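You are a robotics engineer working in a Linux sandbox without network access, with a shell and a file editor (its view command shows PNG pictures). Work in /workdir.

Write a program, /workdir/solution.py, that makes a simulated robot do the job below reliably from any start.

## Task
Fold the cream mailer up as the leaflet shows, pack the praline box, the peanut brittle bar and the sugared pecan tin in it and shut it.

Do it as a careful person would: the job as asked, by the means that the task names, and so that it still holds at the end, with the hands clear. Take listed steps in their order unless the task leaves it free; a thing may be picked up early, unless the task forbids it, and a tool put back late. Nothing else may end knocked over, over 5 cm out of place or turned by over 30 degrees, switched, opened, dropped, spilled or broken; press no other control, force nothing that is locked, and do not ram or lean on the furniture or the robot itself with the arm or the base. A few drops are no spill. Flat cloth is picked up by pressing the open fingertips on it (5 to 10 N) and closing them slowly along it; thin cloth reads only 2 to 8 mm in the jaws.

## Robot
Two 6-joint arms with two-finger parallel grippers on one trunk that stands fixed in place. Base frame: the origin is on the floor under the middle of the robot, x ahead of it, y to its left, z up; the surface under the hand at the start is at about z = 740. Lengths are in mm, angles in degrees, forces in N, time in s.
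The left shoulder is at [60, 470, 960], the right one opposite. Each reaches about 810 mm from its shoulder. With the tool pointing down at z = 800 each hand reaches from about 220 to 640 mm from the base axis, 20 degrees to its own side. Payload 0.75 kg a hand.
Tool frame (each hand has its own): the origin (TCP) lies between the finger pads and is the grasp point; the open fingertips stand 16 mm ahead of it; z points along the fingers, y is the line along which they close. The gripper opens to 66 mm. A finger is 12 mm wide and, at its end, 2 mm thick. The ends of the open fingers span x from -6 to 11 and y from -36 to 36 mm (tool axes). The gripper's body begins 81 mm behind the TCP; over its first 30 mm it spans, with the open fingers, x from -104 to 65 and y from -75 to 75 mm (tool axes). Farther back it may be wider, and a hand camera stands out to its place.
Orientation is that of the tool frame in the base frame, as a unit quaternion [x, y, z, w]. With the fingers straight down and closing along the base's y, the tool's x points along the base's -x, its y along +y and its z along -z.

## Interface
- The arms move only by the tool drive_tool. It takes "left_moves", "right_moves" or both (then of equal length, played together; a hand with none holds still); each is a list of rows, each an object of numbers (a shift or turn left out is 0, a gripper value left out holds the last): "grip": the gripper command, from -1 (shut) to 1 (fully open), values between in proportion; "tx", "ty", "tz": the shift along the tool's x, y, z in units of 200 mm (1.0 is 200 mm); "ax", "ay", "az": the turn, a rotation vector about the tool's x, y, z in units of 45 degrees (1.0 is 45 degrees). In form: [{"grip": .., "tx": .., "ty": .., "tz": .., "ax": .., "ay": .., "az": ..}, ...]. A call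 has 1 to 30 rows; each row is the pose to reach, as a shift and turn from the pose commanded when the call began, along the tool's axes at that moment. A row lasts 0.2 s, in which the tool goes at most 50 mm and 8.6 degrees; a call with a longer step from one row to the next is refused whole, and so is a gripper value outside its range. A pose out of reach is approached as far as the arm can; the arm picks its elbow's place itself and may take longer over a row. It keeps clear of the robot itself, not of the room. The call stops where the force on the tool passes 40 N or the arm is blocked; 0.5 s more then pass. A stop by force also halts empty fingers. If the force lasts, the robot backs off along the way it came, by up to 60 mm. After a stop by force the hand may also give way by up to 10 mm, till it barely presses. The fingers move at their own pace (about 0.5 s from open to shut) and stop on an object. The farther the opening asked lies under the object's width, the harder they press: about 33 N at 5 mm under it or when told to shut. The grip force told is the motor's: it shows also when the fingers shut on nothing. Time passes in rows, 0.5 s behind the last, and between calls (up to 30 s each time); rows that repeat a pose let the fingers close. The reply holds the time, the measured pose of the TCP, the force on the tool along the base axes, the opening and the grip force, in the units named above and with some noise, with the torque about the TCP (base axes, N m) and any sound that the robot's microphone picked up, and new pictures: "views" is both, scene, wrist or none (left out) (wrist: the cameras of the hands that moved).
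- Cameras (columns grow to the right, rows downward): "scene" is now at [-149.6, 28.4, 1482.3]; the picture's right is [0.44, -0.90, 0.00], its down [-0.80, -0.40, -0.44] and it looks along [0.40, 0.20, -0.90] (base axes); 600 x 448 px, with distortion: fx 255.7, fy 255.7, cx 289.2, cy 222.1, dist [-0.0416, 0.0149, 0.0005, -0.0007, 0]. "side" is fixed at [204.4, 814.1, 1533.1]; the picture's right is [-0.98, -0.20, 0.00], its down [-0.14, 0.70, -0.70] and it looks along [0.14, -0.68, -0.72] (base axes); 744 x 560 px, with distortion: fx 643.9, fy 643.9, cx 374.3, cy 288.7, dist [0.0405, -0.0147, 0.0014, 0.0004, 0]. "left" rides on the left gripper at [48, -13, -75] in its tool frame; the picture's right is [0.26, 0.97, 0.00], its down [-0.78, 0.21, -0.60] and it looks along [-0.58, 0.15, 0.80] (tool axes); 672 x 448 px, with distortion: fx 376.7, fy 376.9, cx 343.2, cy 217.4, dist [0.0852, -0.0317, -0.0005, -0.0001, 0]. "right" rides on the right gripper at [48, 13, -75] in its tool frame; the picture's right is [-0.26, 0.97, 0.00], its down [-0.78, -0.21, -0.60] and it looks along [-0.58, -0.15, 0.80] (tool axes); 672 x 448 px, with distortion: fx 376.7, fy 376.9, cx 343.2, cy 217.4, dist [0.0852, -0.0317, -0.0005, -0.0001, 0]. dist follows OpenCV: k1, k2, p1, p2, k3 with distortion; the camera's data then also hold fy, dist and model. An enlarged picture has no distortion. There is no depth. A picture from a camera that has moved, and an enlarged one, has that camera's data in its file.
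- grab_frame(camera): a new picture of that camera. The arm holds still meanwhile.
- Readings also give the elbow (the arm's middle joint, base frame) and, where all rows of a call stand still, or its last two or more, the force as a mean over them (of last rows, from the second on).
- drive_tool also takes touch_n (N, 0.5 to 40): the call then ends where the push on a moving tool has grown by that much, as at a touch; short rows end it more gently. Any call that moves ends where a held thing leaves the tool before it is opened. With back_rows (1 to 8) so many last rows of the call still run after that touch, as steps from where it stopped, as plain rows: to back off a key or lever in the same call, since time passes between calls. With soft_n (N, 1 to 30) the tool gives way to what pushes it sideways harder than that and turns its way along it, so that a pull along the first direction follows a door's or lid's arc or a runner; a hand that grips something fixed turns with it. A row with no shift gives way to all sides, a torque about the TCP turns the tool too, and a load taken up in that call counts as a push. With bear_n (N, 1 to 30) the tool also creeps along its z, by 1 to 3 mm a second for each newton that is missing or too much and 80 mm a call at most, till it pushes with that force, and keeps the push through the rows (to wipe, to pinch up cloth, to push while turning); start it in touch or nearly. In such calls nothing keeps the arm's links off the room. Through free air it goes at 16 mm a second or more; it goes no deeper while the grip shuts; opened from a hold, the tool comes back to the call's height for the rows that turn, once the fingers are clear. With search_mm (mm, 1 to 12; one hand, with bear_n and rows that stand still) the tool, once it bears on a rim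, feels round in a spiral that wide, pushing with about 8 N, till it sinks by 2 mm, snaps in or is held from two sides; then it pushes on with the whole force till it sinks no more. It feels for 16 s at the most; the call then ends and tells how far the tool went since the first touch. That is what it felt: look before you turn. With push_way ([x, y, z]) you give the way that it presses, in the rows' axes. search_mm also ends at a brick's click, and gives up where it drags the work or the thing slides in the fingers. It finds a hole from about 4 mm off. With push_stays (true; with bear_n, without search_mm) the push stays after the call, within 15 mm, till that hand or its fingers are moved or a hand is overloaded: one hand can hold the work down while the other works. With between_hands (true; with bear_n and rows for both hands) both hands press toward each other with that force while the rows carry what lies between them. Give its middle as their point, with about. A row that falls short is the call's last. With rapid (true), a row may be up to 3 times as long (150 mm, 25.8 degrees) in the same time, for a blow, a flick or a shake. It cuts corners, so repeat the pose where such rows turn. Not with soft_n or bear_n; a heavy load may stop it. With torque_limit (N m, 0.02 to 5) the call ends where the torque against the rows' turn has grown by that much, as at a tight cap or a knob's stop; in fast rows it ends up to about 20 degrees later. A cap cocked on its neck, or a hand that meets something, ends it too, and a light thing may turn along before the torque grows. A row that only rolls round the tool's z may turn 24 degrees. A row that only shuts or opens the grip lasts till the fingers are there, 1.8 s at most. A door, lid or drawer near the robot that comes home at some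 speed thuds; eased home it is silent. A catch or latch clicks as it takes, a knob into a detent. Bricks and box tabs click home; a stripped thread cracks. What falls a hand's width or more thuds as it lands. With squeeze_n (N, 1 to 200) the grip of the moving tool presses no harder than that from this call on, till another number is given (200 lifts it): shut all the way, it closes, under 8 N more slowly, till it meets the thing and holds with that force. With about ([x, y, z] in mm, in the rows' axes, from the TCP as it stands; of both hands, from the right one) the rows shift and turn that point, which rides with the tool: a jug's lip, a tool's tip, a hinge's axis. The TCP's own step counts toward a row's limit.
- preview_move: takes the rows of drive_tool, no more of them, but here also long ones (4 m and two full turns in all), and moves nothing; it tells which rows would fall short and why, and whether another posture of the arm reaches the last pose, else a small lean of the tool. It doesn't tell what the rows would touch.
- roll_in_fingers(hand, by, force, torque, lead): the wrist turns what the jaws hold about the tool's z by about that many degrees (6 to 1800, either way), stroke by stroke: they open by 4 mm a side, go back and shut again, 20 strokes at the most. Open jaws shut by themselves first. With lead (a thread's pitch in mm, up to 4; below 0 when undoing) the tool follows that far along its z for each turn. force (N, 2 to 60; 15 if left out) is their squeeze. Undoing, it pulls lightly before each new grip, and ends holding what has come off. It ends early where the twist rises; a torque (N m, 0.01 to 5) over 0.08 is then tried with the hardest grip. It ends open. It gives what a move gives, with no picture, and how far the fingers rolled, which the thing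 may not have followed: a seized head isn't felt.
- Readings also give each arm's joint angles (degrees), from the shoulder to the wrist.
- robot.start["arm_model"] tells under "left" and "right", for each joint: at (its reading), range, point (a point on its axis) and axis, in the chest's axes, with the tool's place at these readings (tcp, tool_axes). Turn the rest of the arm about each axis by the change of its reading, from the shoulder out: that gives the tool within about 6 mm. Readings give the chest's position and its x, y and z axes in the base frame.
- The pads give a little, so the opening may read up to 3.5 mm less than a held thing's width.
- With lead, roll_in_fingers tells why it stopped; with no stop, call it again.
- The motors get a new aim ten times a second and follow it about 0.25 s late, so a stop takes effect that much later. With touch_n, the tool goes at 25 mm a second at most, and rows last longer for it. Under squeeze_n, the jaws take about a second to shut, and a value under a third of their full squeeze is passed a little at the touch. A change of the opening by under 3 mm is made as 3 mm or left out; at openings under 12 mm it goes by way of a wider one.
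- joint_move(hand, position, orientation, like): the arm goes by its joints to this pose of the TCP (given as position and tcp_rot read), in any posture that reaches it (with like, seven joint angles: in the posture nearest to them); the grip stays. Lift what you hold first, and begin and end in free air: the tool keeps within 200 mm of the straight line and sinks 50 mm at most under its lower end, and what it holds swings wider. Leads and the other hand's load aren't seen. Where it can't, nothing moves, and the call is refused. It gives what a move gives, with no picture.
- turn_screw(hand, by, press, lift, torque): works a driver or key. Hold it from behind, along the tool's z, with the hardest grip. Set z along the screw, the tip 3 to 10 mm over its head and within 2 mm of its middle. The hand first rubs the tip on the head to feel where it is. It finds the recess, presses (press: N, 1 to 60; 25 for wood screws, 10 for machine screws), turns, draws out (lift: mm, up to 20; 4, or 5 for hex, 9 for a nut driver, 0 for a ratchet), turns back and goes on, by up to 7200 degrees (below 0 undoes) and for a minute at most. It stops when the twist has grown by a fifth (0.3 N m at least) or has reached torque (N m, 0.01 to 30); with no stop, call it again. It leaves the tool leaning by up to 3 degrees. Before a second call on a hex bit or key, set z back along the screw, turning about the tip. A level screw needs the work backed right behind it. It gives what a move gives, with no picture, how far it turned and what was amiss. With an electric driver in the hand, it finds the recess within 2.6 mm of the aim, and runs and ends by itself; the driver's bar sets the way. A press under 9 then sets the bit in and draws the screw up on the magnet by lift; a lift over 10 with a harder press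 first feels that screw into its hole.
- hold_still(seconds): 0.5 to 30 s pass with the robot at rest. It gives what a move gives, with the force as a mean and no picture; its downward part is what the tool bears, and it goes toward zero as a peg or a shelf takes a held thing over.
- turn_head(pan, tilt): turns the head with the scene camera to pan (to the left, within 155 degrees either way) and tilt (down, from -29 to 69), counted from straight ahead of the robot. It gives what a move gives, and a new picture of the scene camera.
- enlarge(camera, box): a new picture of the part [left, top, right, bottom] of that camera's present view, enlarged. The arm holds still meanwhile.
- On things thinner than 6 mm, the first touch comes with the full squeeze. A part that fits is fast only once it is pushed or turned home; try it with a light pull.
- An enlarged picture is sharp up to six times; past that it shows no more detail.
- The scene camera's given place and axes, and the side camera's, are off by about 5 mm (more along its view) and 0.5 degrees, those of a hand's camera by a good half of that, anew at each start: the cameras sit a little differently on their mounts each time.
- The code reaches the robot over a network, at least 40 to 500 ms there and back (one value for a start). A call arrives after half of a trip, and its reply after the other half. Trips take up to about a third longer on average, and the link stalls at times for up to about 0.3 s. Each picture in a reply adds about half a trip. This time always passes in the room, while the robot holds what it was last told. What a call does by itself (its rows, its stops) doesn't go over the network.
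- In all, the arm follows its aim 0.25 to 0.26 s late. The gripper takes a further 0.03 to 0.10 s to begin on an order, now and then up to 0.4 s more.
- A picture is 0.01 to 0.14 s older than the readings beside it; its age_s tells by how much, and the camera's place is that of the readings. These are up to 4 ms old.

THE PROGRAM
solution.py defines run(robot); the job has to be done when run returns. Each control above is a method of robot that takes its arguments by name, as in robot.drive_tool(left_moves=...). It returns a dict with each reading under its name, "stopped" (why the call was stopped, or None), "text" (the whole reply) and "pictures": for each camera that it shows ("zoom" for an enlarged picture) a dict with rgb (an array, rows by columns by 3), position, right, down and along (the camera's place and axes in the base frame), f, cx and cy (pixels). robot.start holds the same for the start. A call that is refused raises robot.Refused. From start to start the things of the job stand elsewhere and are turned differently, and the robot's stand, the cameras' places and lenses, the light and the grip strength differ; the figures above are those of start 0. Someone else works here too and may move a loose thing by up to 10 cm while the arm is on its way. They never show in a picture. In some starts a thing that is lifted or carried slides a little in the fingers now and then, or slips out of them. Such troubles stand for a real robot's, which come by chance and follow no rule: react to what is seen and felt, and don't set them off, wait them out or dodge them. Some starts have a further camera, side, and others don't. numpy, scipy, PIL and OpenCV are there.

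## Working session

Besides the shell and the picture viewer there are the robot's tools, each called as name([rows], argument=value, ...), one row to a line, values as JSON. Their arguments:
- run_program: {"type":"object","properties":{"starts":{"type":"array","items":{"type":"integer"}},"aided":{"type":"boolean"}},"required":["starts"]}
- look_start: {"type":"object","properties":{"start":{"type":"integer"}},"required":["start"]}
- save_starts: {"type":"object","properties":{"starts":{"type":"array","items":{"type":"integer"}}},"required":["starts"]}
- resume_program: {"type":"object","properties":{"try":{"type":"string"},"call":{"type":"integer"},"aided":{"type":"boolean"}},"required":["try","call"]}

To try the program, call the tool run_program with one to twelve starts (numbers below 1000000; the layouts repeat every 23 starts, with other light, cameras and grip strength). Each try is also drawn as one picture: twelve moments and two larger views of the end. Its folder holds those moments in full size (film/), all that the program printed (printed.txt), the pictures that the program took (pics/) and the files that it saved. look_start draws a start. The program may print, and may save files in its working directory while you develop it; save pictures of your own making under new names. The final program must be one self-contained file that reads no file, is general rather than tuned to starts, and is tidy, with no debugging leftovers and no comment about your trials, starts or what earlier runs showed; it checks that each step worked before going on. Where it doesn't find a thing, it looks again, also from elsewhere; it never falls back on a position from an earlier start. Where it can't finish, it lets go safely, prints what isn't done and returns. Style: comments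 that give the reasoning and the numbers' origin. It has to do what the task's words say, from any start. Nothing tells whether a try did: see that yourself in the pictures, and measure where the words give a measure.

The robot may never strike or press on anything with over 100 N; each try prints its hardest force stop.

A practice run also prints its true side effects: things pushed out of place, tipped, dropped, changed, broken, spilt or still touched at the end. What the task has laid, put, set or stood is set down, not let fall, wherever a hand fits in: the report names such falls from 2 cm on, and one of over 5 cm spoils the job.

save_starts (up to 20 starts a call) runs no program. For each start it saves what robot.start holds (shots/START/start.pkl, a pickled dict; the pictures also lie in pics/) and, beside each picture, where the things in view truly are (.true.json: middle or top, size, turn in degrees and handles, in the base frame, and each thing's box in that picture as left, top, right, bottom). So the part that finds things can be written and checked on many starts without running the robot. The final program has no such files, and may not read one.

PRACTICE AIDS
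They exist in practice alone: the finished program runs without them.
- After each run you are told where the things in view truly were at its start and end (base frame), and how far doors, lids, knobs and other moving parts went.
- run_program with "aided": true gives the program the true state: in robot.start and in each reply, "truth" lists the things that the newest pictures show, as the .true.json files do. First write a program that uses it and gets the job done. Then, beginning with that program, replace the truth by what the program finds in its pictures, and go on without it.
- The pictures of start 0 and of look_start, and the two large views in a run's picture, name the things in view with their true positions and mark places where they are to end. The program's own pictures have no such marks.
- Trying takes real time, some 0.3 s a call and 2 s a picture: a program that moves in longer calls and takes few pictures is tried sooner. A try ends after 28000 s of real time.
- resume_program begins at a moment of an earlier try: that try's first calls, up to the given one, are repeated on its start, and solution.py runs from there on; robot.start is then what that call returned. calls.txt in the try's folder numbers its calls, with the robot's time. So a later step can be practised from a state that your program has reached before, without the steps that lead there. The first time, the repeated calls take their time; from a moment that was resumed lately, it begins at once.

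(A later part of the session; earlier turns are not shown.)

```bash
cd /workdir; wc -l src/*.py; cat mk.sh; cat src/a_motion.py
```

```text
   323 src/a_motion.py
    91 src/b_mailer.py
   467 src/c_vision.py
    47 src/chk.py
   151 src/d_eyes.py
    96 src/dev0.py
   302 src/e_place.py
   297 src/f_fold.py
   178 src/g_shut.py
   101 src/h_run.py
   116 src/z_dev.py
  2169 total
#!/bin/bash
# mk.sh final | mk.sh 'python lines for the dev build'
cd /workdir; cat src/[a-h]_*.py > tmp/v.py
if [ "$1" = final ]; then cp tmp/v.py solution.py; else (cat tmp/v.py src/z_dev.py; echo "RESUME=None"; echo "$1") > solution.py; fi
python -m py_compile solution.py
import re

import cv2
import numpy as np
from scipy.ndimage import map_coordinates
from scipy.optimize import least_squares
from scipy.spatial.transform import Rotation

HANDS = ("left", "right")
# +1 for the right arm; also the side of the mailer (its x) that the hand works on.
SIDE = {"left": -1, "right": 1}
OTHER = {"left": "right", "right": "left"}
X, Y, Z = np.eye(3)


class Trouble(Exception):
    """A step did not work out."""


# ------------------------------------------------------------------ geometry

def unit(v):
    v = np.asarray(v, float)
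    return v / np.linalg.norm(v)


def sin(a):
    return np.sin(np.radians(a))


def cos(a):
    return np.cos(np.radians(a))


def wrap(a, period=360):
    return (a + period / 2) % period - period / 2


def bearing(v):
    return np.degrees(np.arctan2(v[1], v[0]))


def rot(v):
    return cv2.Rodrigues(np.radians(np.asarray(v, float)))[0]


def rotvec(R):
    return Rotation.from_matrix(R).as_rotvec(degrees=True)


def rot_z(a):
    c, s = cos(a), sin(a)
    return np.array([[c, -s, 0], [s, c, 0], [0, 0, 1]])


def rot_y(a):
    c, s = cos(a), sin(a)
    return np.array([[c, 0, s], [0, 1, 0], [-s, 0, c]])


def axes(z, y, camera=None):
    """The tool's axes with the fingers along z, closing as nearly along y as they can.

    Of the two ways to do so, that with the hand camera toward `camera` is taken.
    """
    z = unit(z)
    y = unit(y - z * np.dot(y, z))
    if camera is not None and np.cross(y, z) @ camera < 0:
        y = -y
    return np.c_[np.cross(y, z), y, z]


# ------------------------------------------------------------------ the arms

TIP = np.array([4.0, 0.0, 15.0])        # middle of the fingertips' ends, from the TCP
UPPER_ARM = np.array([59.55, 0.0, 300.0])   # links as arm_model gives them
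FOREARM = 300.0
HAND = TIP + [0, 0, 199.74]
JOINT_LOW = np.array([-170, -100, 22, -174, 8, -172])
JOINT_HIGH = np.array([170, 69.3, 172, 174, 123, 172])
# Degrees by which each joint gives way to 1 N m of push and of the arm's own weight,
# from readings against commands.
GIVE = np.array([0.38, 0.22, 0.25, 0.9, 0.45, 2.3])
SAG = np.array([0.25, 0.15, 0.165, 0.9, 0.55, 0.5])


def block(x, y, z):
    return np.stack(np.meshgrid(np.linspace(*x, 3), np.linspace(*y, 7), np.linspace(*z, 3)), -1).reshape(-1, 3)


# The gripper's rail, its camera and the bracket opposite, and the open fingers; from the fingertips.
HAND_BODY = np.vstack([block((-23, 15), (-75, 75), (-121, -94)), block((34, 61), (-25, 25), (-112, -87)),
                       block((-116, -41), (-22, 22), (-155, -115))])
FINGERS = np.vstack([block((-6, 6), (-35, 35), (-6, 0)), block((-20, 15), (-52, 52), (-70, -35))])


def shoulder(hand):
    return np.array([60.0, -470.0 * SIDE[hand], 960.0])


def chain(hand, q):
    """Fingertip point, tool axes, and a point on and the direction of each joint's axis."""
    m = SIDE[hand]
    waist = rot_z(m * q[0])
    fore = waist @ rot_y(q[1] + q[2])
    rolled = fore @ rot_z(m * q[3])
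    R = rolled @ rot_y(q[4]) @ rot_z(m * q[5])
    root = shoulder(hand)
    elbow = root + waist @ rot_y(q[1]) @ UPPER_ARM
    wrist = elbow + FOREARM * fore[:, 2]
    points = np.array([root, root, elbow, wrist, wrist, wrist])
    ways = np.array([m * Z, waist[:, 1], waist[:, 1], m * fore[:, 2], rolled[:, 1], m * R[:, 2]])
    return wrist + R @ HAND, R, points, ways


def forward(hand, q):
    return chain(hand, q)[:2]


def inverse(hand, p, R):
    """Joint angles for a fingertip pose, elbow up and wrist bent forward."""
    m = SIDE[hand]
    w = p - R @ HAND - shoulder(hand)
    upper = np.linalg.norm(UPPER_ARM)
    crank = np.arctan2(UPPER_ARM[0], UPPER_ARM[2])
    bend = np.arccos(np.clip((w @ w - upper ** 2 - FOREARM ** 2) / (2 * upper * FOREARM), -1, 1))
    lean = (np.arctan2(np.hypot(w[0], w[1]), w[2])
            - np.arctan2(FOREARM * np.sin(bend), upper + FOREARM * np.cos(bend)))
    yaw = np.arctan2(w[1], w[0])
    W = (rot_z(np.degrees(yaw)) @ rot_y(np.degrees(lean + bend))).T @ R
    return np.degrees([m * yaw, lean - crank, bend + crank, m * np.arctan2(W[1, 2], W[0, 2]),
                       np.arccos(np.clip(W[2, 2], -1, 1)), m * np.arctan2(W[2, 1], -W[2, 0])])


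def joint_room(q):
    """Degrees left to the nearest joint limit (a stretched elbow is one); below 0 out of reach."""
    return min((q - JOINT_LOW).min(), (JOINT_HIGH - q).min())


def joint_loads(hand, q, push):
    """Torques (N m) of the arm's weight, and those needed to push with the fingertips."""
    p, R, points, ways = chain(hand, q)
    root, elbow, wrist = points[1:4]
    weight = np.zeros(6)
    # Masses (kg) and their places are fitted to the sag that the readings show.
    for joints, mass, at in ((2, 0.8, root + 0.62 * (elbow - root)),
                             (3, 0.9, elbow + 0.63 * (wrist - elbow)),
                             (6, 0.75, wrist + R @ [-15, 0, 70])):
        weight[:joints] += (np.cross(at - points, -9.81e-3 * mass * Z) * ways).sum(1)[:joints]
    return weight, (np.cross(p - points, push) * ways).sum(1) / 1000


class Way:
    """A point on a hand's way. What is left out stays as it was, but for push (N), which ends.

    step is the length of a row; on a loose way the hand's roll may lag where its joint ends.
    """

    def __init__(self, p=None, R=None, width=None, push=(0, 0, 0), step=24, loose=False):
        self.loose = loose
        self.p = None if p is None else np.array(p, float)
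        self.R, self.width, self.step = R, width, step
        self.push = np.array(push, float)


class Arm:
    """Turns true fingertip poses into the commands that bring the soft arm there."""

    def __init__(self, hand, reading):
        self.hand = hand
        self.zero = np.zeros(6)             # true joint angles minus those read
        self.shift = np.zeros(3)            # what is then still missing to the true fingertips
        self.width = reading[hand + "_width"]
        self.restart(*self.read(reading))

    def read(self, reading):
        R = Rotation.from_quat(reading[self.hand + "_tcp_rot"]).as_matrix()
        return reading[self.hand + "_position"] + R @ TIP, R

    def true(self, reading):
        return self.pose(inverse(self.hand, *self.read(reading)))

    def pose(self, q):
        p, R = forward(self.hand, q + self.zero)
        return p + self.shift, R

    def joints(self, p, R, like=None, loose=False):
        """With `like`, the last joint stays on that posture's side of its stop, and short of it."""
        q = inverse(self.hand, p - self.shift, R) - self.zero
        roll = wrap(q[5]) if like is None else like[5] + wrap(q[5] - like[5])
        q[5] = np.clip(roll, JOINT_LOW[5] + 0.5, JOINT_HIGH[5] - 0.5)
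        if abs(q[5] - roll) > 16 and not loose:
            q[5] = roll
        return q

    def restart(self, p, R):
        self.sent = (p, R)
        self.q = inverse(self.hand, p, R)
        self.lead = np.zeros(6)
        self.push = np.zeros(3)

    @property
    def aim(self):
        return self.pose(self.q)

    def command(self, q, lead, push):
        """The pose to ask for: ahead by the sag, by the friction and by what the push needs."""
        weight, pushing = joint_loads(self.hand, q, push)
        friction = np.array([0.27, 0.25, 0.3, 0.1, 0.06, 0.3]) + [0, 0.06, 0.07, 0, 0, 0] * abs(weight)
        return forward(self.hand, q + GIVE * pushing - SAG * weight + friction * lead)

    def plan(self, ways):
        """One state for each row: joints, friction lead, push, opening and the pose to ask for."""
        (p, R), q, lead, push, width = self.aim, self.q, self.lead, self.push, self.width
        rows = []
        for way in ways:
            shift = np.zeros(3) if way.p is None else way.p - p
            turn = np.zeros(3) if way.R is None else rotvec(R.T @ way.R)
            width = width if way.width is None else way.width
            n = int(max(np.linalg.norm(shift) / way.step, np.linalg.norm(turn) / 5.5,
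                        np.linalg.norm(way.push - push) / 6) - 1e-3) + 1
            times = np.arange(1, n + 1.0)
            if np.linalg.norm(shift) > 13 * n:
                # From speed the soft joints overshoot by millimetres and stick there: ease off.
                times = np.r_[times[:-1], n - 0.4, n - 0.12, n]
            for t in times / n:
                new = self.joints(p + t * shift, R @ rot(t * turn), q, way.loose)
                if joint_room(new) < min(0, joint_room(q)) or abs(new - q).max() > 45:
                    raise Trouble(f"the {self.hand} arm does not reach {np.round(p + t * shift)}, joints {np.round(new)}")
                now = push + t * (way.push - push)
                # A joint that turns back by 0.2 degrees is led through its friction band;
                # at rest against something the friction fades.
                resting = way.p is None and way.R is None and now.any()
                lead, q = np.clip(lead + (new - q) / 0.1, -1, 1) * (not resting), new
                last, new = rows[-1][4] if rows else self.sent, self.command(q, lead, now)
                swing = rotvec(last[1].T @ new[1])
                parts = int(max(np.linalg.norm(new[0] - last[0]) / 45, np.linalg.norm(swing) / 8)) + 1
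                for u in np.arange(1, parts + 1) / parts:      # keeps within a row's limits
                    rows.append((q, lead, now, width, (last[0] + u * (new[0] - last[0]), last[1] @ rot(u * swing))))
            p, R, push = p + shift, R @ rot(turn), way.push
        return rows

    def reaches(self, *ways):
        try:
            return bool(self.plan(ways))
        except Trouble:
            return False

    def as_row(self, state):
        (p0, R0), (p, R) = self.sent, state[4]
        shift = R0.T @ (p - R @ TIP - p0 + R0 @ TIP) / 200
        values = [*shift, *rotvec(R0.T @ R) / 45, np.clip(state[3] / 33 - 1, -1, 1)]
        return dict(zip(("tx", "ty", "tz", "ax", "ay", "az", "grip"), map(float, values)))


class Rig:
    """Both arms and the newest reading."""

    def __init__(self, robot):
        self.robot = robot
        self.reading = robot.start
        self.clicks = 0
        self.arm = {hand: Arm(hand, robot.start) for hand in HANDS}

    def call(self, name, **arguments):
        try:
            reply = getattr(self.robot, name)(**arguments)
        except self.robot.Refused as why:
            raise Trouble(f"{name} was refused: {why}")
        self.clicks += bool(re.search(r"heard:.*click", reply["text"]))
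        # A reply that is only a picture has no readings; the last ones then stand.
        self.reading = {**self.reading, **reply}
        return self.reading

    def where(self, hand):
        return self.arm[hand].true(self.reading)

    def bodies(self, hand):
        """Points whose hulls hold the hand and the forearm."""
        p, R = self.where(hand)
        elbow, wrist = chain(hand, inverse(hand, p, R))[2][2:4]
        cube = block((-45, 45), (-45, 45), (-45, 45))
        return np.vstack([np.vstack([HAND_BODY, FINGERS]) @ R.T + p, wrist + cube]), np.vstack([wrist + cube, elbow + cube])

    def jump(self, hand, p, R, like=None):
        """By the joints, through free air. It also makes the commanded pose known again."""
        arm = self.arm[hand]
        q = arm.joints(np.asarray(p, float), R, like, True)
        lead = np.clip((q - inverse(hand, *arm.read(self.reading))) / 0.5, -1, 1)
        p, R = arm.command(q, lead, np.zeros(3))
        stop = self.call("joint_move", hand=hand, position=(p - R @ TIP).tolist(),
                         orientation=Rotation.from_matrix(R).as_quat().tolist(),
                         like=np.insert(q, 2, 0).tolist())["stopped"]
        if stop:
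            arm.restart(*arm.read(self.reading))
            raise Trouble("the arm was stopped: " + stop)
        arm.q, arm.lead, arm.push, arm.sent = q, lead, np.zeros(3), (p, R)

    def move(self, hand, *ways, **options):
        self.move_both({hand: ways}, **options)

    def move_both(self, ways, **options):
        plans = {hand: self.arm[hand].plan(way) for hand, way in ways.items()}
        count = max(map(len, plans.values()))
        first = 0
        while first < count:
            parts = {hand: [plan[min(i, len(plan) - 1)] for i in range(first, min(count, first + 30))]
                     for hand, plan in plans.items()}
            rows = {hand + "_moves": [self.arm[hand].as_row(state) for state in part] for hand, part in parts.items()}
            # A row that falls short would end the call without a word.
            verdict = self.robot.preview_move(**rows)["text"]
            if "fall short" in verdict:
                raise Trouble(verdict)
            stop = self.call("drive_tool", **rows, **options)["stopped"]
            for hand, part in parts.items():
                arm = self.arm[hand]
                arm.q, arm.lead, arm.push, arm.width, arm.sent = part[-1]
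                if stop:
                    arm.restart(*arm.read(self.reading))
            if stop and "left the tool" not in stop:
                raise Trouble("the arm was stopped: " + stop)
            # Card that yields between the fingers is reported as lost; the way then goes on.
            first += max(int(re.search(r"row (\d+)", stop)[1]) - 1, 0) if stop else 30
```

```bash
cd /workdir; cat src/b_mailer.py src/e_place.py
```

```text
# ------------------------------------------------------------------ the mailer
# Its frame: the middle of the floor panel's underside; x along the long side, y toward the
# lid, z up. All outlines are measured from pictures of the flat blank.

CARD = 3.0


def mirrored(half):
    return half + [(-x, y) for x, y in half[::-1]]


def make_panels():
    """name: (parent, a point of the crease, its axis, outline when flat). Parents come first."""
    panels = {
        "floor": (None, (0, 0), X, mirrored([(93.3, -44), (93.3, 44)])),
        "front": ("floor", (0, -44), -X, mirrored(
            [(0, -95.3), (5.5, -96.7), (9.7, -100.8), (11.2, -106.2), (89.8, -106.2), (89.8, -44)])),
        "back": ("floor", (0, 44), X, mirrored([(89.8, 44), (89.8, 107)])),
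        "lid": ("back", (0, 107), X, mirrored([(82.1, 107), (82.1, 191.6)])),
        "tuck": ("lid", (0, 191.6), X, mirrored(
            [(76.8, 191.6), (76.9, 226), (75.4, 234.6), (70.5, 242), (63, 246.7), (54.5, 248.1)])),
    }
    ear = [(89.8, 47), (124.7, 47.2), (128.5, 51), (128.5, 88.7), (104, 103.3), (89.8, 104.4)]
    sides = {
        "outer": ("floor", 93.3, [(93.3, -44), (97, -45.1), (155.4, -45.1), (155.4, 45.1), (97, 45.1), (93.3, 44)]),
        "top": ("outer", 156.4, [(155.4, -40.8), (163.1, -40.8), (163.1, 40.8), (155.4, 40.8)]),
        "inner": ("top", 163.1, [(163.1, -40.8), (222.1, -37.7), (222.1, -10), (224.5, -8),
                                 (224.5, 8), (222.1, 10), (222.1, 37.7), (163.1, 40.8)]),
        "front ear": ("front", 89.8, [(x, -y) for x, y in ear]),
        "back ear": ("back", 89.8, ear),
        "wing": ("lid", 82.1, [(82.1, 109.8), (91, 111), (100, 114.2), (109, 119.5), (118, 126.8),
                               (126.5, 135.6), (134.8, 146), (134.8, 165.9), (82.1, 184.6)]),
    }
    for hand, side in SIDE.items():
        for name, (parent, x, outline) in sides.items():
            parent = f"{hand} {parent}" if parent in sides else parent
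            panels[f"{hand} {name}"] = (parent, (side * x, 0), -side * Y, [(side * u, v) for u, v in outline])
    return {name: (parent, np.array([*point, CARD / 2]), axis, np.array(outline, float))
            for name, (parent, point, axis, outline) in panels.items()}


PANELS = make_panels()
CREASES = list(PANELS)[1:]


class Mailer:
    """Where the mailer stands with its floor down, and how far each crease is folded (90 is square).

    While it is tipped, the heavy lid lies flat and the floor is raised instead.
    """

    def __init__(self, origin, R, angles=None, tipped=False):
        self.origin, self.R, self.tipped = np.array(origin, float), R, tipped
        self.angles = {**dict.fromkeys(CREASES, 0.0), **(angles or {})}

    def folded(self, angles, tipped=False):
        return Mailer(self.origin, self.R, {**self.angles, **angles}, tipped)

    def moved(self, shift, turn):
        return Mailer(self.origin + [shift[0], shift[1], 0], rot_z(turn) @ self.R, self.angles, self.tipped)

    @property
    def tilt(self):
        return self.angles["back"] * self.tipped

    def at(self, *p):
        return self.origin + self.R @ np.array(p, float)

    def local(self, p):
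        return (p - self.origin) @ self.R

    @property
    def yaw(self):
        return np.degrees(np.arctan2(self.R[1, 0], self.R[0, 0]))

    def frames(self):
        """For each panel (R, t): a point p of the flat blank now lies at R p + t."""
        floor, hinge = self.R @ rot(-self.tilt * X), PANELS["back"][1]
        frames = {"floor": (floor, self.at(*hinge) - floor @ hinge)}
        for name in CREASES:
            parent, point, axis, _ = PANELS[name]
            R, t = frames[parent]
            turned = R @ rot(axis * self.angles[name])
            frames[name] = (turned, t + R @ point - turned @ point)
        return frames

    def on(self, name, *p):
        R, t = self.frames()[name]
        return R @ np.array(p, float) + t


STAND_FRONT, STAND_TOP = 180, 833       # the robot's own stand
EASY = np.array([400, 350, TABLE])      # beside the work, in the middle of the left hand's reach


def level(v):
    return unit(np.asarray(v, float) * [1, 1, 0])


def reaching(along, lean):
    """Fingers that lean back against `along` and close across it; the camera is under them."""
    return axes(sin(lean) * along - cos(lean) * Z, np.cross(Z, along), -along)


def pressing(hand, p):
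    """Shut fingers that press at p; they lean the more, the farther they have to reach."""
    away = (p - shoulder(hand)) * [1, 1, 0]
    return reaching(unit(away), np.interp(np.linalg.norm(away), (430, 690), (0, 43)))


def item_gap(name, centre, yaw, points):
    return -depth_in(centre[:2] + item_outline(name, yaw), points).max()


class Hands(Eyes):
    """Basic moves. Points and axes given to way() are in the mailer's frame."""

    carried = None              # hand, item, and the item's foot from the fingertips

    def way(self, p, R=None, width=None, push=(0, 0, 0), step=24):
        M = self.box.R
        return Way(self.box.at(*p), None if R is None else M @ R, width, M @ np.array(push, float), step)

    def finger_way(self, p, R, width, other, **more):
        """The same for one finger's tip; the second finger lies toward `other` from it."""
        return self.way(p + R[:, 1] * np.sign(R[:, 1] @ other) * width / 2, R, width, **more)

    def stand_gap(self, p, R):
        body = HAND_BODY @ R.T + p
        return np.maximum(body[:, 0] - STAND_FRONT, body[:, 2] - STAND_TOP).min()

    def fits(self, hand, p, R):
        """Whether the arm reaches this pose, clear of its stand, the table and the leaflet."""
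        body = HAND_BODY @ R.T + p
        return (joint_room(self.arm[hand].joints(p, R, loose=True)) > 3 and abs(inverse(hand, p, R)[5]) < 162
                and self.stand_gap(p, R) > 18 and body[:, 2].min() > TABLE + 22 and self.leaflet_gap(body) > 8)

    def leaflet_gap(self, points):
        return 999 if self.leaflet is None else -depth_in(self.leaflet, points).max()

    def mailer_gap(self, p, R):
        """The room between a hand at this pose and the mailer's edges."""
        edges = placed(self.box, RIM[0], np.c_[RIM[1], np.zeros(len(RIM[1]))])
        return np.linalg.norm((np.vstack([HAND_BODY, FINGERS]) @ R.T + p)[:, None] - edges[::2], axis=2).min()

    def pause(self, seconds):
        self.call("hold_still", seconds=seconds)

    def feel_down(self, *hands):
        """Sinks till the fingers rest on something, which shows in their falling behind the aim."""
        for depth in (11, 4, 4, 4):
            self.move_both({hand: [Way(self.arm[hand].aim[0] - depth * Z, step=3)] for hand in hands})
            hands = [hand for hand in hands if self.where(hand)[0][2] - self.arm[hand].aim[0][2] < 2]
            if not hands:
                return
        raise Trouble(f"the {hands[0]} hand feels nothing under it")

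    def press(self, hand, force):
        self.feel_down(hand)
        self.move(hand, Way(self.where(hand)[0], push=-force * Z))

    def lift_off(self, height, *hands):
        """The push ends first, or the fingers would drag what they pressed."""
        places = {hand: self.where(hand)[0] for hand in hands}
        self.move_both({hand: [Way(p + 2 * Z), Way(p + height * Z)] for hand, p in places.items()})


class Placer(Hands):
    """Moves the flat blank to where both hands can work it, and the sweets out of its way."""

    def survey(self):
        view = self.overview()
        self.table, self.leaflet = find_table(view, self.box)
        if self.table is None:
            raise Trouble("the table is not to be seen")
        self.items = {name: find_item(view, name, (170, -620), (760, 620)) for name in ITEMS}

    def locate(self, name):
        """An item's place and yaw, from the scene camera or else from a hand's camera."""
        for hand in HANDS:
            self.park(hand)
        view = self.overview()
        centre, yaw, fit = find_item(view, name, (170, -620), (760, 620))
        for x, y in ((330, 330), (480, 250), (330, -330), (480, -250), (330, 60)):
            if fit > 0.5:
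                break
            hand = "left" if y > 0 else "right"
            self.jump(hand, [x, y, TABLE + 280], reaching(level([x, y, 0] - shoulder(hand)), 0))
            centre, yaw, fit = find_item(self.hand_view(hand), name, (170, -620), (760, 620))
            self.park(hand)
        if fit <= 0.5:
            raise Trouble(f"the {name} is not to be seen")
        return centre, yaw

    def grasp(self, hand, name, centre, yaw):
        """A pose that takes the item across its width, steep enough to go into the mailer; or None."""
        away = level(centre - shoulder(hand))
        turns = range(-140, 141, 20) if ITEMS[name][0] == ITEMS[name][1] else wrap(yaw - bearing(away) + np.array([0, 180]))
        for lean in (12, 2):
            for turn in sorted(turns, key=abs):
                R = reaching(rot_z(turn) @ away, lean)
                p = centre + (4 + 5 * sin(lean)) * Z
                way = [p + R @ [x, 0, z] for x, z in ((0, 0), (0, -50), (60, -105))]
                if all(self.fits(hand, q, R) and not (self.locked and self.mailer_gap(q, R) < 15) for q in way):
                    return p, R
        return None

    def pull(self, hand, centre):
        """Slides an item that cannot be gripped where it lies toward the middle of the hand's reach."""
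        start = centre + ITEM_HEIGHT * Z
        way = level(EASY * [1, -SIDE[hand], 1] - centre)
        R, end = pressing(hand, start), pressing(hand, start + 80 * way)
        if not self.fits(hand, start, R):
            raise Trouble("an item lies out of reach")
        self.jump(hand, start + 70 * Z, R)
        self.move(hand, Way(start + 10 * Z, width=0), Way())
        self.press(hand, 4)
        self.move(hand, Way(self.where(hand)[0] + 80 * way, end, push=2 * way - 4 * Z, step=8))
        self.lift_off(60, hand)

    def take(self, name):
        """Picks the item up by 30 mm."""
        centre, yaw = self.locate(name)
        for _ in range(6):
            hand = "left" if centre[1] > 0 else "right"
            self.park(OTHER[hand])
            pose = self.grasp(hand, name, centre, yaw)
            if pose:
                # It may have been moved since the overview, and the hand's camera is the more exact.
                # From here the item shows between the fingers.
                p, R = pose
                self.jump(hand, p + R @ [60, 0, -105], R)
                self.move(hand, Way(p + R @ [50, 0, -60], width=66), squeeze_n=200)
                seen, turned, fit = find_item(self.hand_view(hand), name, centre - 120, centre + 120)
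                if fit > 0.5 and np.linalg.norm(seen - centre) < 15 and abs(wrap(turned - yaw, 180)) < 10:
                    break
                self.move(hand, Way(p + R @ [60, 0, -105]))
            else:
                self.pull(hand, centre)
            centre, yaw = self.locate(name)
        else:
            raise Trouble(f"the {name} does not come to lie where it can be taken")
        p, R = p + seen - centre, rot_z(wrap(turned - yaw, 180)) @ R
        self.move(hand, Way(p - 35 * R[:, 2], R), Way(p, step=10))
        # Sweets dent from 7 N on.
        self.move(hand, Way(width=0), Way(), Way(), squeeze_n=5)
        self.carried = (hand, name, R.T @ (seen - p))
        self.check_load()
        self.move(hand, Way(p + 30 * Z, step=12))
        self.check_load()

    def check_load(self):
        hand, name, _ = self.carried
        if abs(self.reading[hand + "_width"] - ITEMS[name][1] + 1) > 5:
            raise Trouble(f"the {name} is not in the {hand} hand as it should be")

    def set_down(self, p):
        """Lowers the load till it stands (the fingers then at p) and opens just clear of it."""
        hand, name, _ = self.carried
        self.move(hand, Way(p + 6 * Z, step=12), Way(p - 2 * Z, step=3), Way())
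        self.check_load()
        self.move(hand, Way(self.where(hand)[0], width=ITEMS[name][1] + 5), Way(), Way(), squeeze_n=200)
        self.carried = None

    def put_down(self):
        """Gives up carrying: the load, if it is still there, is set on the table beside the mailer."""
        hand, name, offset = self.carried
        if abs(self.reading[hand + "_width"] - ITEMS[name][1] + 1) <= 5:
            p, R = self.where(hand)
            x, y, _ = self.box.local(p + R @ offset)
            if abs(x) < 170 and abs(y) < 80 and self.locked:
                self.move(hand, Way(self.box.at(x, y, 78) - R @ offset), Way(self.box.at(SIDE[hand] * 210, y, 78) - R @ offset))
            p = self.arm[hand].aim[0]
            self.set_down(np.r_[p[:2], TABLE - (R @ offset)[2]])
        self.carried = None

    def stow(self, keep_clear):
        """Sets the load down on free table beside the work, turned so that it is easy to take again."""
        hand, name, offset = self.carried
        (p, R), easy = self.arm[hand].aim, EASY * [1, -SIDE[hand], 1]
        others = np.array([centre for other, (centre, _, fit) in self.items.items() if other != name and fit > 0.5] + [9e3 * Z])
        spots = [easy + [x, y, 0] for x in range(-100, 121, 20) for y in range(-160, 161, 20)]
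        for spot in sorted(spots, key=lambda spot: np.linalg.norm(spot - easy)):
            if (depth_in(self.table, spot) < 70 or self.leaflet_gap(spot) < 130
                    or np.linalg.norm(others - spot, axis=1).min() < 125):
                continue
            for turn in (0, 20, -20, 40, -40, 60, -60, 80, -80):
                facing = rot_z(bearing(spot - shoulder(hand)) - bearing(p - shoulder(hand)) + turn) @ R
                end, yaw = spot - facing @ offset, bearing(facing[:, 1]) + 90
                if (item_gap(name, spot, yaw, keep_clear) > 55 and self.grasp(hand, name, spot, yaw)
                        and self.arm[hand].reaches(Way(end + 30 * Z, facing), Way(end))):
                    self.move(hand, Way(end + 30 * Z, facing))
                    self.set_down(end)
                    self.move(hand, Way(end - 100 * facing[:, 2]))
                    self.items[name] = (spot, yaw, 1)
                    return
        raise Trouble(f"there is no free place for the {name}")

    def clear(self, boxes):
        """Moves an item that lies within a finger's room (40 mm) of the blank at these poses, if any does."""
        keep_clear = np.vstack([box.origin[:2] + RIM[1][::2] @ box.R[:2, :2].T for box in boxes])
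        for name, (centre, yaw, fit) in self.items.items():
            if fit > 0.5 and item_gap(name, centre, yaw, keep_clear) < 40:
                self.take(name)
                self.stow(keep_clear)
                return True
        return False

    def work_place(self):
        """As near x = 378 as the leaflet allows; nearer than 365 the stand is in the hands' way."""
        edge = np.argmax(depth_in(self.table, np.c_[np.arange(400), np.zeros(400)]) > 0)
        # A finger must not meet the table's edge just outside the blank's.
        wanted = 378 if edge < 254 else edge + 98
        best = (-np.inf,)
        for y in (0, -10, 10, -20, 20):
            for x in np.arange(wanted, 340, -1):
                box = Mailer([x, y, TABLE], rot_z(WORK_YAW))
                if self.leaflet_gap(np.vstack(blank_shape(box))) > 5:
                    best = max(best, (min(x, 370) - abs(y) / 9, box), key=lambda choice: choice[0])
                    break
        return best[1] if len(best) > 1 else box

    def route(self, goal):
        """Poses from here to the goal. The blank turns about its middle and keeps off the leaflet."""
        middle, turn = np.array([0, 45, 0]), wrap(goal.yaw - self.box.yaw)
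        start, shift = self.box.at(*middle), goal.at(*middle) - self.box.at(*middle)
        count = int(max(abs(turn) / 3, np.linalg.norm(shift) / 8)) + 1
        boxes = [self.box]
        for u in np.arange(1, count + 1) / count:
            R = rot_z(self.box.yaw + u * turn)
            box = Mailer(start + u * shift - R @ middle, R)
            box.origin[0] -= max(5 - self.leaflet_gap(np.vstack(blank_shape(box))), 0)
            boxes.append(box)
        return boxes

    def drag(self, route):
        """Slides the blank along as much of the route as both hands, pressed on it, can follow.

        One hand cannot turn it: the table's friction acts out at the panels' corners.
        """
        spots = [(s * x, y, CARD) for s in (-1, 1) for x, y in ((65, 0), (125, 0), (190, 0), (65, 75), (60, 150), (65, -75), (30, 220))]

        def poses(hand, spot):
            for box in route:
                p = box.at(*spot)
                R = pressing(hand, p)
                if not self.fits(hand, p, R) or depth_in(self.table, p) < 15 or -SIDE[hand] * p[1] < -190:
                    return
                yield p, R

        left, right = ([list(poses(hand, spot)) for spot in spots] for hand in HANDS)
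        best = (1.0,)
        for a in left:
            for b in right:
                apart = [p[1] - q[1] > 80 and np.linalg.norm(p - q) > 150 for (p, _), (q, _) in zip(a, b)]
                count = (apart + [False]).index(False)
                if count and count - abs(np.linalg.norm(a[0][0] - b[0][0]) - 250) / 1000 > best[0]:
                    best = (count - abs(np.linalg.norm(a[0][0] - b[0][0]) - 250) / 1000, a[:count], b[:count])
        if len(best) == 1:
            raise Trouble("the hands find no place to press the blank")
        paths = dict(zip(HANDS, best[1:]))
        for hand, path in paths.items():
            self.jump(hand, path[0][0] + 90 * Z, path[0][1])
        self.move_both({hand: [Way(path[0][0] + 10 * Z, width=0)] for hand, path in paths.items()})
        self.feel_down(*HANDS)
        ways = {}
        for hand, path in paths.items():
            off = self.where(hand)[0] - path[0][0]
            places = np.array([p + off for p, _ in path])
            # Card slides on the table at half the force that presses it.
            pulls = [3.5 * step / max(np.linalg.norm(step), 3) - 7 * Z for step in np.diff(places, axis=0)]
            ways[hand] = [Way(places[0], push=-7 * Z)] + [Way(p, R, push=pull) for p, (_, R), pull in zip(places[1:], path[1:], pulls)]
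        self.move_both(ways)
        self.move_both({hand: [Way(2 * way[-1].p - self.where(hand)[0], push=way[-1].push, step=3)] for hand, way in ways.items()})
        self.lift_off(90, *HANDS)

    def place(self):
        for _ in range(14):
            for hand in HANDS:
                self.park(hand)
            self.look_flat()
            self.survey()
            goal = self.work_place()
            route = self.route(goal)
            if self.clear(route):
                continue
            off = self.box.origin - goal.origin
            if abs(off[0]) < 3.5 and abs(off[1]) < 10 and abs(wrap(self.box.yaw - goal.yaw)) < 2.5:
                return
            self.drag(route)
        raise Trouble("the blank does not get to its place")
```

```bash
cd /workdir; cat src/f_fold.py
```

```text
WALL_TOP = 66.0     # height of the folded box's walls


def rolled(hand, a):
    """A side flap's three creases when its inner wall has turned by `a` from flat.

    The outer wall stops square against the ears; of the two creases above it the nearer yields first.
    """
    roll = max(a - 90, 0)
    return {hand + " outer": min(a, 90), hand + " top": np.interp(roll, (0, 90, 120, 180), (0, 80, 100, 90)),
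            hand + " inner": np.interp(roll, (0, 90, 120, 180), (0, 10, 20, 90))}


class Holder(Placer):
    """One hand holds the light mailer down while the other folds it."""

    holder = (None, None)       # the hand, and what it holds

    def enter(self, hand, way, height=110):
        """Takes up the posture beside the mailer, comes in at `height` and goes down to `way`."""
        x, y, z = self.box.local(way.p)
        z = max(z, height)
        self.jump(hand, self.box.at(SIDE[hand] * 230, y, max(z + 20, 130)), way.R, self.arm[hand].joints(way.p, way.R))
        self.move(hand, Way(self.box.at(x, y, z), way.R, way.width, step=38, loose=True), way)

    def leave(self, hand, height=110, along=0):
        """Draws the hand back along its fingers, then up and out to its own side."""
        p, R = self.where(hand)
        back = p + 2 * Z - along * R[:, 2]
        x, y, z = self.box.local(back)
        z = max(z, height)
        self.move(hand, Way(p + 2 * Z), Way(back), self.way([x, y, z], step=38),
                  Way(self.box.at(SIDE[hand] * 230, y, max(z, 110)), step=38, loose=True))
        self.park(hand)

    def release(self):
        (hand, what), self.holder = self.holder, (None, None)
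        if what == "wall":
            self.move(hand, Way(self.where(hand)[0]), Way(width=30), Way(), Way())
            self.leave(hand, 100, 45)
        elif what:
            self.leave(hand, 120 if what == "top" else 40)

    def hold(self, hand, what):
        if self.holder == (hand, what):
            return
        self.release()
        self.look()
        if what == "floor" and self.box.tipped:
            return self.bring_down()
        before, self.holder = self.box, (hand, what)
        {"back": self.hold_back, "floor": self.hold_floor, "wall": self.hold_wall, "top": self.hold_top}[what](hand)
        self.look({"front": 89} if what == "wall" else None)
        if np.linalg.norm(self.box.origin - before.origin) > 20:
            raise Trouble("the mailer has moved")

    def bring_down(self):
        """Lowers the raised floor by the front wall, held upright; the table thus breaks that wall's crease."""
        self.hold("left", "wall")
        self.hold_floor("right")
        self.release()
        self.holder = ("right", "floor")
        self.look({"front": max(self.box.angles["front"] * 0.55, 45)})

    def hold_back(self, hand):
        """On the back wall as it lies flat. The crease next to the holder is the one that breaks."""
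        s = SIDE[hand]
        self.enter(hand, self.way([s * 42, 69, CARD + 8], axes(leaning(s, 31, 18), rot_z(s * 12) @ X, -Y), 0), 50)
        self.press(hand, 24)

    def hold_floor(self, hand):
        """Near the back crease, out of the way of the front wall as that is bent over."""
        s = SIDE[hand]
        self.enter(hand, self.way([s * 20, 23, CARD + 8], axes(leaning(s, 28, 9), X, Y), 0), 130)
        self.press(hand, 24)

    def hold_wall(self, hand):
        """Pinches the front wall, sets it upright and bears down on it. This leaves the floor free."""
        s, tilt = SIDE[hand], self.box.tilt
        rest = tilt + self.box.angles["front"]

        def grip(a, tilt, r=36, width=None, force=0):
            """The wall at `a` to the table. Flatter than 55 the hand would come near the robot's stand."""
            R = rot((90 - max(a, 55)) * X) @ axes(leaning(s, 20, 0), Y, -s * X)
            hinge = np.array([s * (32 + 0.36 * r), 44 - 88 * cos(tilt), CARD / 2 + 88 * sin(tilt)])
            return self.way(hinge + r * (sin(a) * Z - cos(a) * Y), R, width, -force * Z, step=8)

        self.enter(hand, grip(rest, tilt, 75, 40), 90 + tilt)
        self.move(hand, grip(rest, tilt), Way(width=0), Way(), Way())
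        self.check_pinch(hand, "front wall")
        self.move(hand, *[grip(rest + u * (89 - rest), (1 - u) * tilt, force=4 * u) for u in np.linspace(0.2, 1, 5)])
        self.move(hand, Way(self.where(hand)[0], push=-14 * Z))
        self.box = self.box.folded({"front": 89})

    def hold_top(self, hand):
        """Two tips on a locked side wall's outer ridge, which takes a firm push and is clear of the lid."""
        s = SIDE[hand]
        self.enter(hand, self.way([s * 92, -15, WALL_TOP + 8], axes(leaning(s, 25, 0), Y, -s * X), 44), 100)
        self.feel_down(hand)
        self.move(hand, Way(self.where(hand)[0], push=-26 * Z - 2 * s * self.box.R[:, 0]))

    def check_pinch(self, hand, what):
        if self.reading[hand + "_width"] > 12:
            raise Trouble(f"the {hand} hand did not get the {what} by its faces")


class Folder(Holder):
    """Folds the blank up into an open box.

    A crease is stiff till it is first broken and soft after. It then springs back to about 0.6
    of the farthest angle that it was held at, so each wall is bent over to its stop near 141.
    """

    def scoop(self, hand, hinge, inward, length, camera, angle):
        """Lifts a flat panel by friction at its edge, to `angle` about the crease through `hinge`.

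        Gives the function for the finger's further way: tip(angle, radius).
        """

        def tip(a, r, **more):
            R = axes(sin(lean) * inward - cos(lean) * Z, inward, camera)
            return self.finger_way(hinge + r * (sin(a) * Z - cos(a) * inward), R, 66, inward, **more)

        def lift(*angles):
            # Along the panel enough push for friction; across it what breaks the crease, 0.28 N m.
            fading = ((20, 60), (6.5, 2)) if abs(inward[1]) > 0.5 else ((8, 25), (6.5, 3.5))
            for a in angles:
                chord, across = cos(a) * inward - sin(a) * Z, sin(a) * inward + cos(a) * Z
                push = np.interp(a, *fading) * chord + min(a / 15, 1, 22 / a) * 280 / length * across
                yield tip(a, length, step=1.2 + a / 6, push=push)

        # Leaning by over 20 degrees the finger rides over the edge, by under 10 it slips off.
        for lean in (15, 14, 13, 12, 11):
            start = tip(0, length + 6)
            if self.stand_gap(start.p, start.R) > 13:
                break
        self.enter(hand, Way(start.p + 9 * Z, start.R, 66), 50)
        if depth_in(self.table, self.box.at(*(hinge - (length + 6) * inward))) > 2:
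            self.feel_down(hand)
            self.arm[hand].shift[2] -= np.clip(self.where(hand)[0][2] - start.p[2], -2, 2)
        nudge = np.degrees(7 / length)
        for again in (False, True):
            self.move(hand, tip(0, length + 4, push=-2 * Z, step=3), tip(0, length, push=-2 * Z, step=2),
                      Way(push=self.box.R @ (7.5 * inward - 3 * Z)))
            if not again:
                # The crease's friction keeps a first small lift, so the second try gets under the edge.
                self.move(hand, *lift(nudge / 4, nudge / 2, nudge))
                self.move(hand, tip(nudge / 4, length, push=3 * inward, step=2), tip(nudge / 4, length + 5, step=3))
        self.move(hand, *lift(*[a for a in (1, 2, 4, 6, 9, 12, 16, 20, 25, 30, 35, 40, 50, 60, 70, 80) if a <= angle]))
        return tip

    def crease_back(self):
        """Floor and front wall are lifted as one, which breaks the back crease."""
        self.hold("right", "back")
        tip = self.scoop("left", np.array([-15, 44, 0]), Y, 150.3, -X, 80)
        self.pause(10)
        self.move("left", *[tip(a, 150.3, step=14) for a in (70, 60, 50, 44)], tip(40, 170))
        self.release()
        self.leave("left", 150)
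        self.look({"back": 40})

    def fold_front(self):
        self.hold("right", "floor")
        hinge, rest = np.array([-24, -44, CARD / 2]), self.box.angles["front"]

        def tip(a, off=0, force=1.0):
            """A finger 14 mm behind the wall's edge; it leans aside as it nears the holder."""
            lean = np.interp(a, (30, 60, 110), (15, 25, 15))
            R = axes(leaning(-1, np.interp(a, (60, 110), (6, 20)), -lean), Y, -X)
            along, across = sin(a) * Z - cos(a) * Y, sin(a) * Y + cos(a) * Z
            slant = max(90 - lean - a, 0)
            p = hinge + 62.3 * along - CARD / 2 * across - 14 * (cos(slant) * along + sin(slant) * across) - off * Y
            push = force * np.clip(a - rest, 0, a / 2) / 10 * (across - np.interp(a, (90, 125), (0.7, 0)) * along)
            return self.finger_way(p, R, np.interp(a, (90, 120), (66, 40)), Y, step=7, push=push)

        self.enter("left", tip(rest, 12), 90)
        self.move("left", tip(rest, 1), *[tip(a) for a in (*range(40, 131, 10), 137, 142) if a > rest + 3])
        self.pause(10)
        self.move("left", *[tip(a, force=(a - 85) / 56) for a in (130, 115, 100, 85)], tip(70, force=0))
        self.leave("left")
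        self.look({"front": 85})

    def fold_back(self):
        """The lid, pinched from the side, is the lever; the table takes the push."""
        if self.box.angles["back"] < 60:
            self.hold("right", "floor")
        rest, flat = self.box.angles["back"], Mailer([0, 0, 0], np.eye(3))

        def grip(a, off=0, width=None, force=0.0, facing=0):
            p = flat.folded({"back": a}).on("lid", -62 - off, 171, CARD / 2)
            R = rot(max(a, facing) * X) @ axes(sin(65) * X - cos(65) * Y, Z, Y)
            return self.way(p, R, width, -force * np.interp(a, (50, 90, 143), (1, 3, 5)) * Z, step=12)

        # While the lid is low the hand keeps steeper than it, to stay off the table.
        self.enter("left", grip(rest, 88, 66, facing=68))
        self.move("left", grip(rest, 0, 66, facing=68), grip(max(rest, 44), 0, 50, facing=58),
                  grip(max(rest, 49), 0, 25), Way(width=0), Way(), Way(), Way())
        self.check_pinch("left", "lid")
        self.release()
        self.move("left", *[grip(a, force=1) for a in (*range(60, 131, 10), 137, 143) if a > rest])
        self.pause(10)
        self.move("left", *[grip(a, force=(a - 85) / 56) for a in (130, 115, 100, 85)])
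        self.move("left", Way(width=50), Way(), Way(), grip(85, 95))
        self.leave("left")
        self.look({"back": 82})

    def fold_ear(self, hand, wall):
        s, name, end = SIDE[hand], f"{hand} {wall} ear", 1 if wall == "back" else -1
        self.hold(OTHER[hand], "wall")

        def tip(a, force=3, off=0, out=0):
            """The shut fingers, low on the ear's outside, so that the wall takes little of the push."""
            swing = np.interp(a, (0, 150), (10, -15))
            R = self.box.R @ axes([-s * sin(51) * cos(swing), -end * sin(51) * sin(swing), -cos(51)], X, -Y)
            A, t = self.box.folded({name: a, wall: np.interp(a, (0, 90), (self.box.angles[wall], 90))}).frames()[name]
            across, deep = A[:, 2], self.box.R[:, 1]
            off += 5.5 * abs(across @ R[:, 0]) + 2 * abs(across @ R[:, 1])      # half the tip's size
            # Past square, a push toward the wall would bend that outward for good.
            push = force * (across - np.interp(a, (80, 120), (0, 1)) * (across @ deep) * deep)
            return Way(A @ [s * (119.8 + out), end * 66, 0] + t - off * across, R, 0, push, step=7)

        rest = self.box.angles[name]
        self.enter(hand, tip(rest, 0, 10, 45), 90)
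        self.move(hand, tip(rest, 0, 8), *[tip(a) for a in (*range(0, 136, 15), 145) if a >= rest - 3])
        self.pause(5)
        self.move(hand, *[tip(a, 0) for a in (130, 110, 90, 70)], self.way([s * 165, 0, 25]))
        self.leave(hand, 30)
        self.look({name: 84})

    def crease_side(self, hand):
        s = SIDE[hand]
        self.hold(OTHER[hand], "wall")
        tip = self.scoop(hand, np.array([s * 93.3, -22, 0]), -s * X, 129, Y, 40)
        self.move(hand, *[tip(a, 129, step=12) for a in (30, 20, 14)], tip(12, 142))
        self.leave(hand)
        self.look(rolled(hand, 14))

    def side_way(self, hand, a, leading, off=0, force=1):
        """A finger 15 mm behind the side flap's free edge: the one nearer the middle if `leading`."""
        s = SIDE[hand]
        lean = np.interp(a, (100, 180), (20, 0))
        # Leaning, the wrist runs out of roll, so the hand is turned a little as well.
        R = self.box.R @ axes(leaning(s, lean, np.interp(a, (40, 100), (0, -8))), rot_z(-s * 0.6 * lean) @ X, Y)
        A, t = self.box.folded(rolled(hand, a)).frames()[hand + " inner"]
        inward = R[:, 1] * np.sign(R[:, 1] @ self.box.R @ (-s * X))
        face = unit(R[:, 2] - 0.42 * leading * inward)      # a finger's back slopes by 0.42
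        down = face if face @ A[:, 2] < 0 and a < 120 else -s * A[:, 0]
        p = A @ [s * 222, -18, 0] + t + 15 * down - (off + 2 * leading * (a < 180)) * inward
        # At the end the other finger stays on the outer wall.
        width = 66 if a < 195 else 97 - s * self.box.local(p)[0]
        push = (np.interp(a, (10, 90, 100, 130, 180, 270), (0.5, 1.2, 3, 2, 2.5, 4)) * A[:, 2]
                - s * np.interp(a, (45, 70, 150, 180, 200), (2.5, 0, 0, -1.5, 0)) * A[:, 0])
        return Way(p + (-1 if leading else 1) * width / 2 * inward, R, width, force * push, step=8)

    def raise_side(self, hand):
        """With the trailing finger, as the leading one does not get under so low a flap."""
        self.hold(OTHER[hand], "wall")
        rest = self.box.angles[hand + " outer"]
        self.enter(hand, self.side_way(hand, rest, False, 14, 0), 60)
        self.move(hand, self.side_way(hand, rest, False, 1, 0),
                  *[self.side_way(hand, a, False) for a in (rest, 16, 20, 25, *range(30, 111, 10)) if a >= rest])
        self.pause(5)
        self.move(hand, *[self.side_way(hand, a, False, 0, 0) for a in (90, 75, 60, 45)], self.side_way(hand, 40, False, 8, 0))
        self.leave(hand, 135)
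        self.look(rolled(hand, 50))

    def roll_side(self, hand):
        """Rolls the flap over the ears, pinches the double wall and pushes its tab down into the slot."""
        self.hold(OTHER[hand], "wall")
        rest, clicks = sum(self.box.angles[name] for name in rolled(hand, 0)), self.clicks
        self.enter(hand, self.side_way(hand, rest, True, 14, 0), 135)
        angles = (rest, 45, 52, *range(60, 121, 10), 135, 150, 165, *range(180, 271, 10))
        self.move(hand, self.side_way(hand, rest, True, 1, 0), *[self.side_way(hand, a, True) for a in angles if a >= rest])
        out = SIDE[hand] * self.box.R[:, 0]
        self.move(hand, Way(self.where(hand)[0], width=0, push=3 * out), *[Way(push=3 * out)] * 3)
        # A light pinch lets the outer finger slide while the inner one takes its wall down.
        p = self.where(hand)[0]
        for squeeze, force in ((12, 18), (12, 26), (18, 32)):
            self.move(hand, *[Way(p, push=7 * out - force * Z)] * 4, squeeze_n=squeeze)
        self.move(hand, Way(self.where(hand)[0]))
        x, y, _ = self.box.local(self.where(hand)[0])
        self.move(hand, Way(width=30), Way(), Way(), squeeze_n=200)
        # The tab's barb snaps through only under a push on the inner wall's ridge, 5 mm in from the pinch.
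        for inward, force in ((5, 14), (6.5, 22), (4, 28)):
            if self.clicks > clicks:
                break
            ridge = [x - SIDE[hand] * inward, y, WALL_TOP + 9]
            self.move(hand, self.way([x, y, WALL_TOP + 12]), self.way(ridge, width=0), Way(), Way())
            self.press(hand, force)
            self.lift_off(8, hand)
        self.leave(hand)
        self.look(rolled(hand, 270))
        if sum(self.box.angles[name] for name in rolled(hand, 0)) > 250 and self.box.angles[hand + " outer"] > 84:
            self.locked.update({"front": 89, hand + " front ear": 90, hand + " back ear": 90,
                                hand + " outer": 90, hand + " top": 82, hand + " inner": 98})
```

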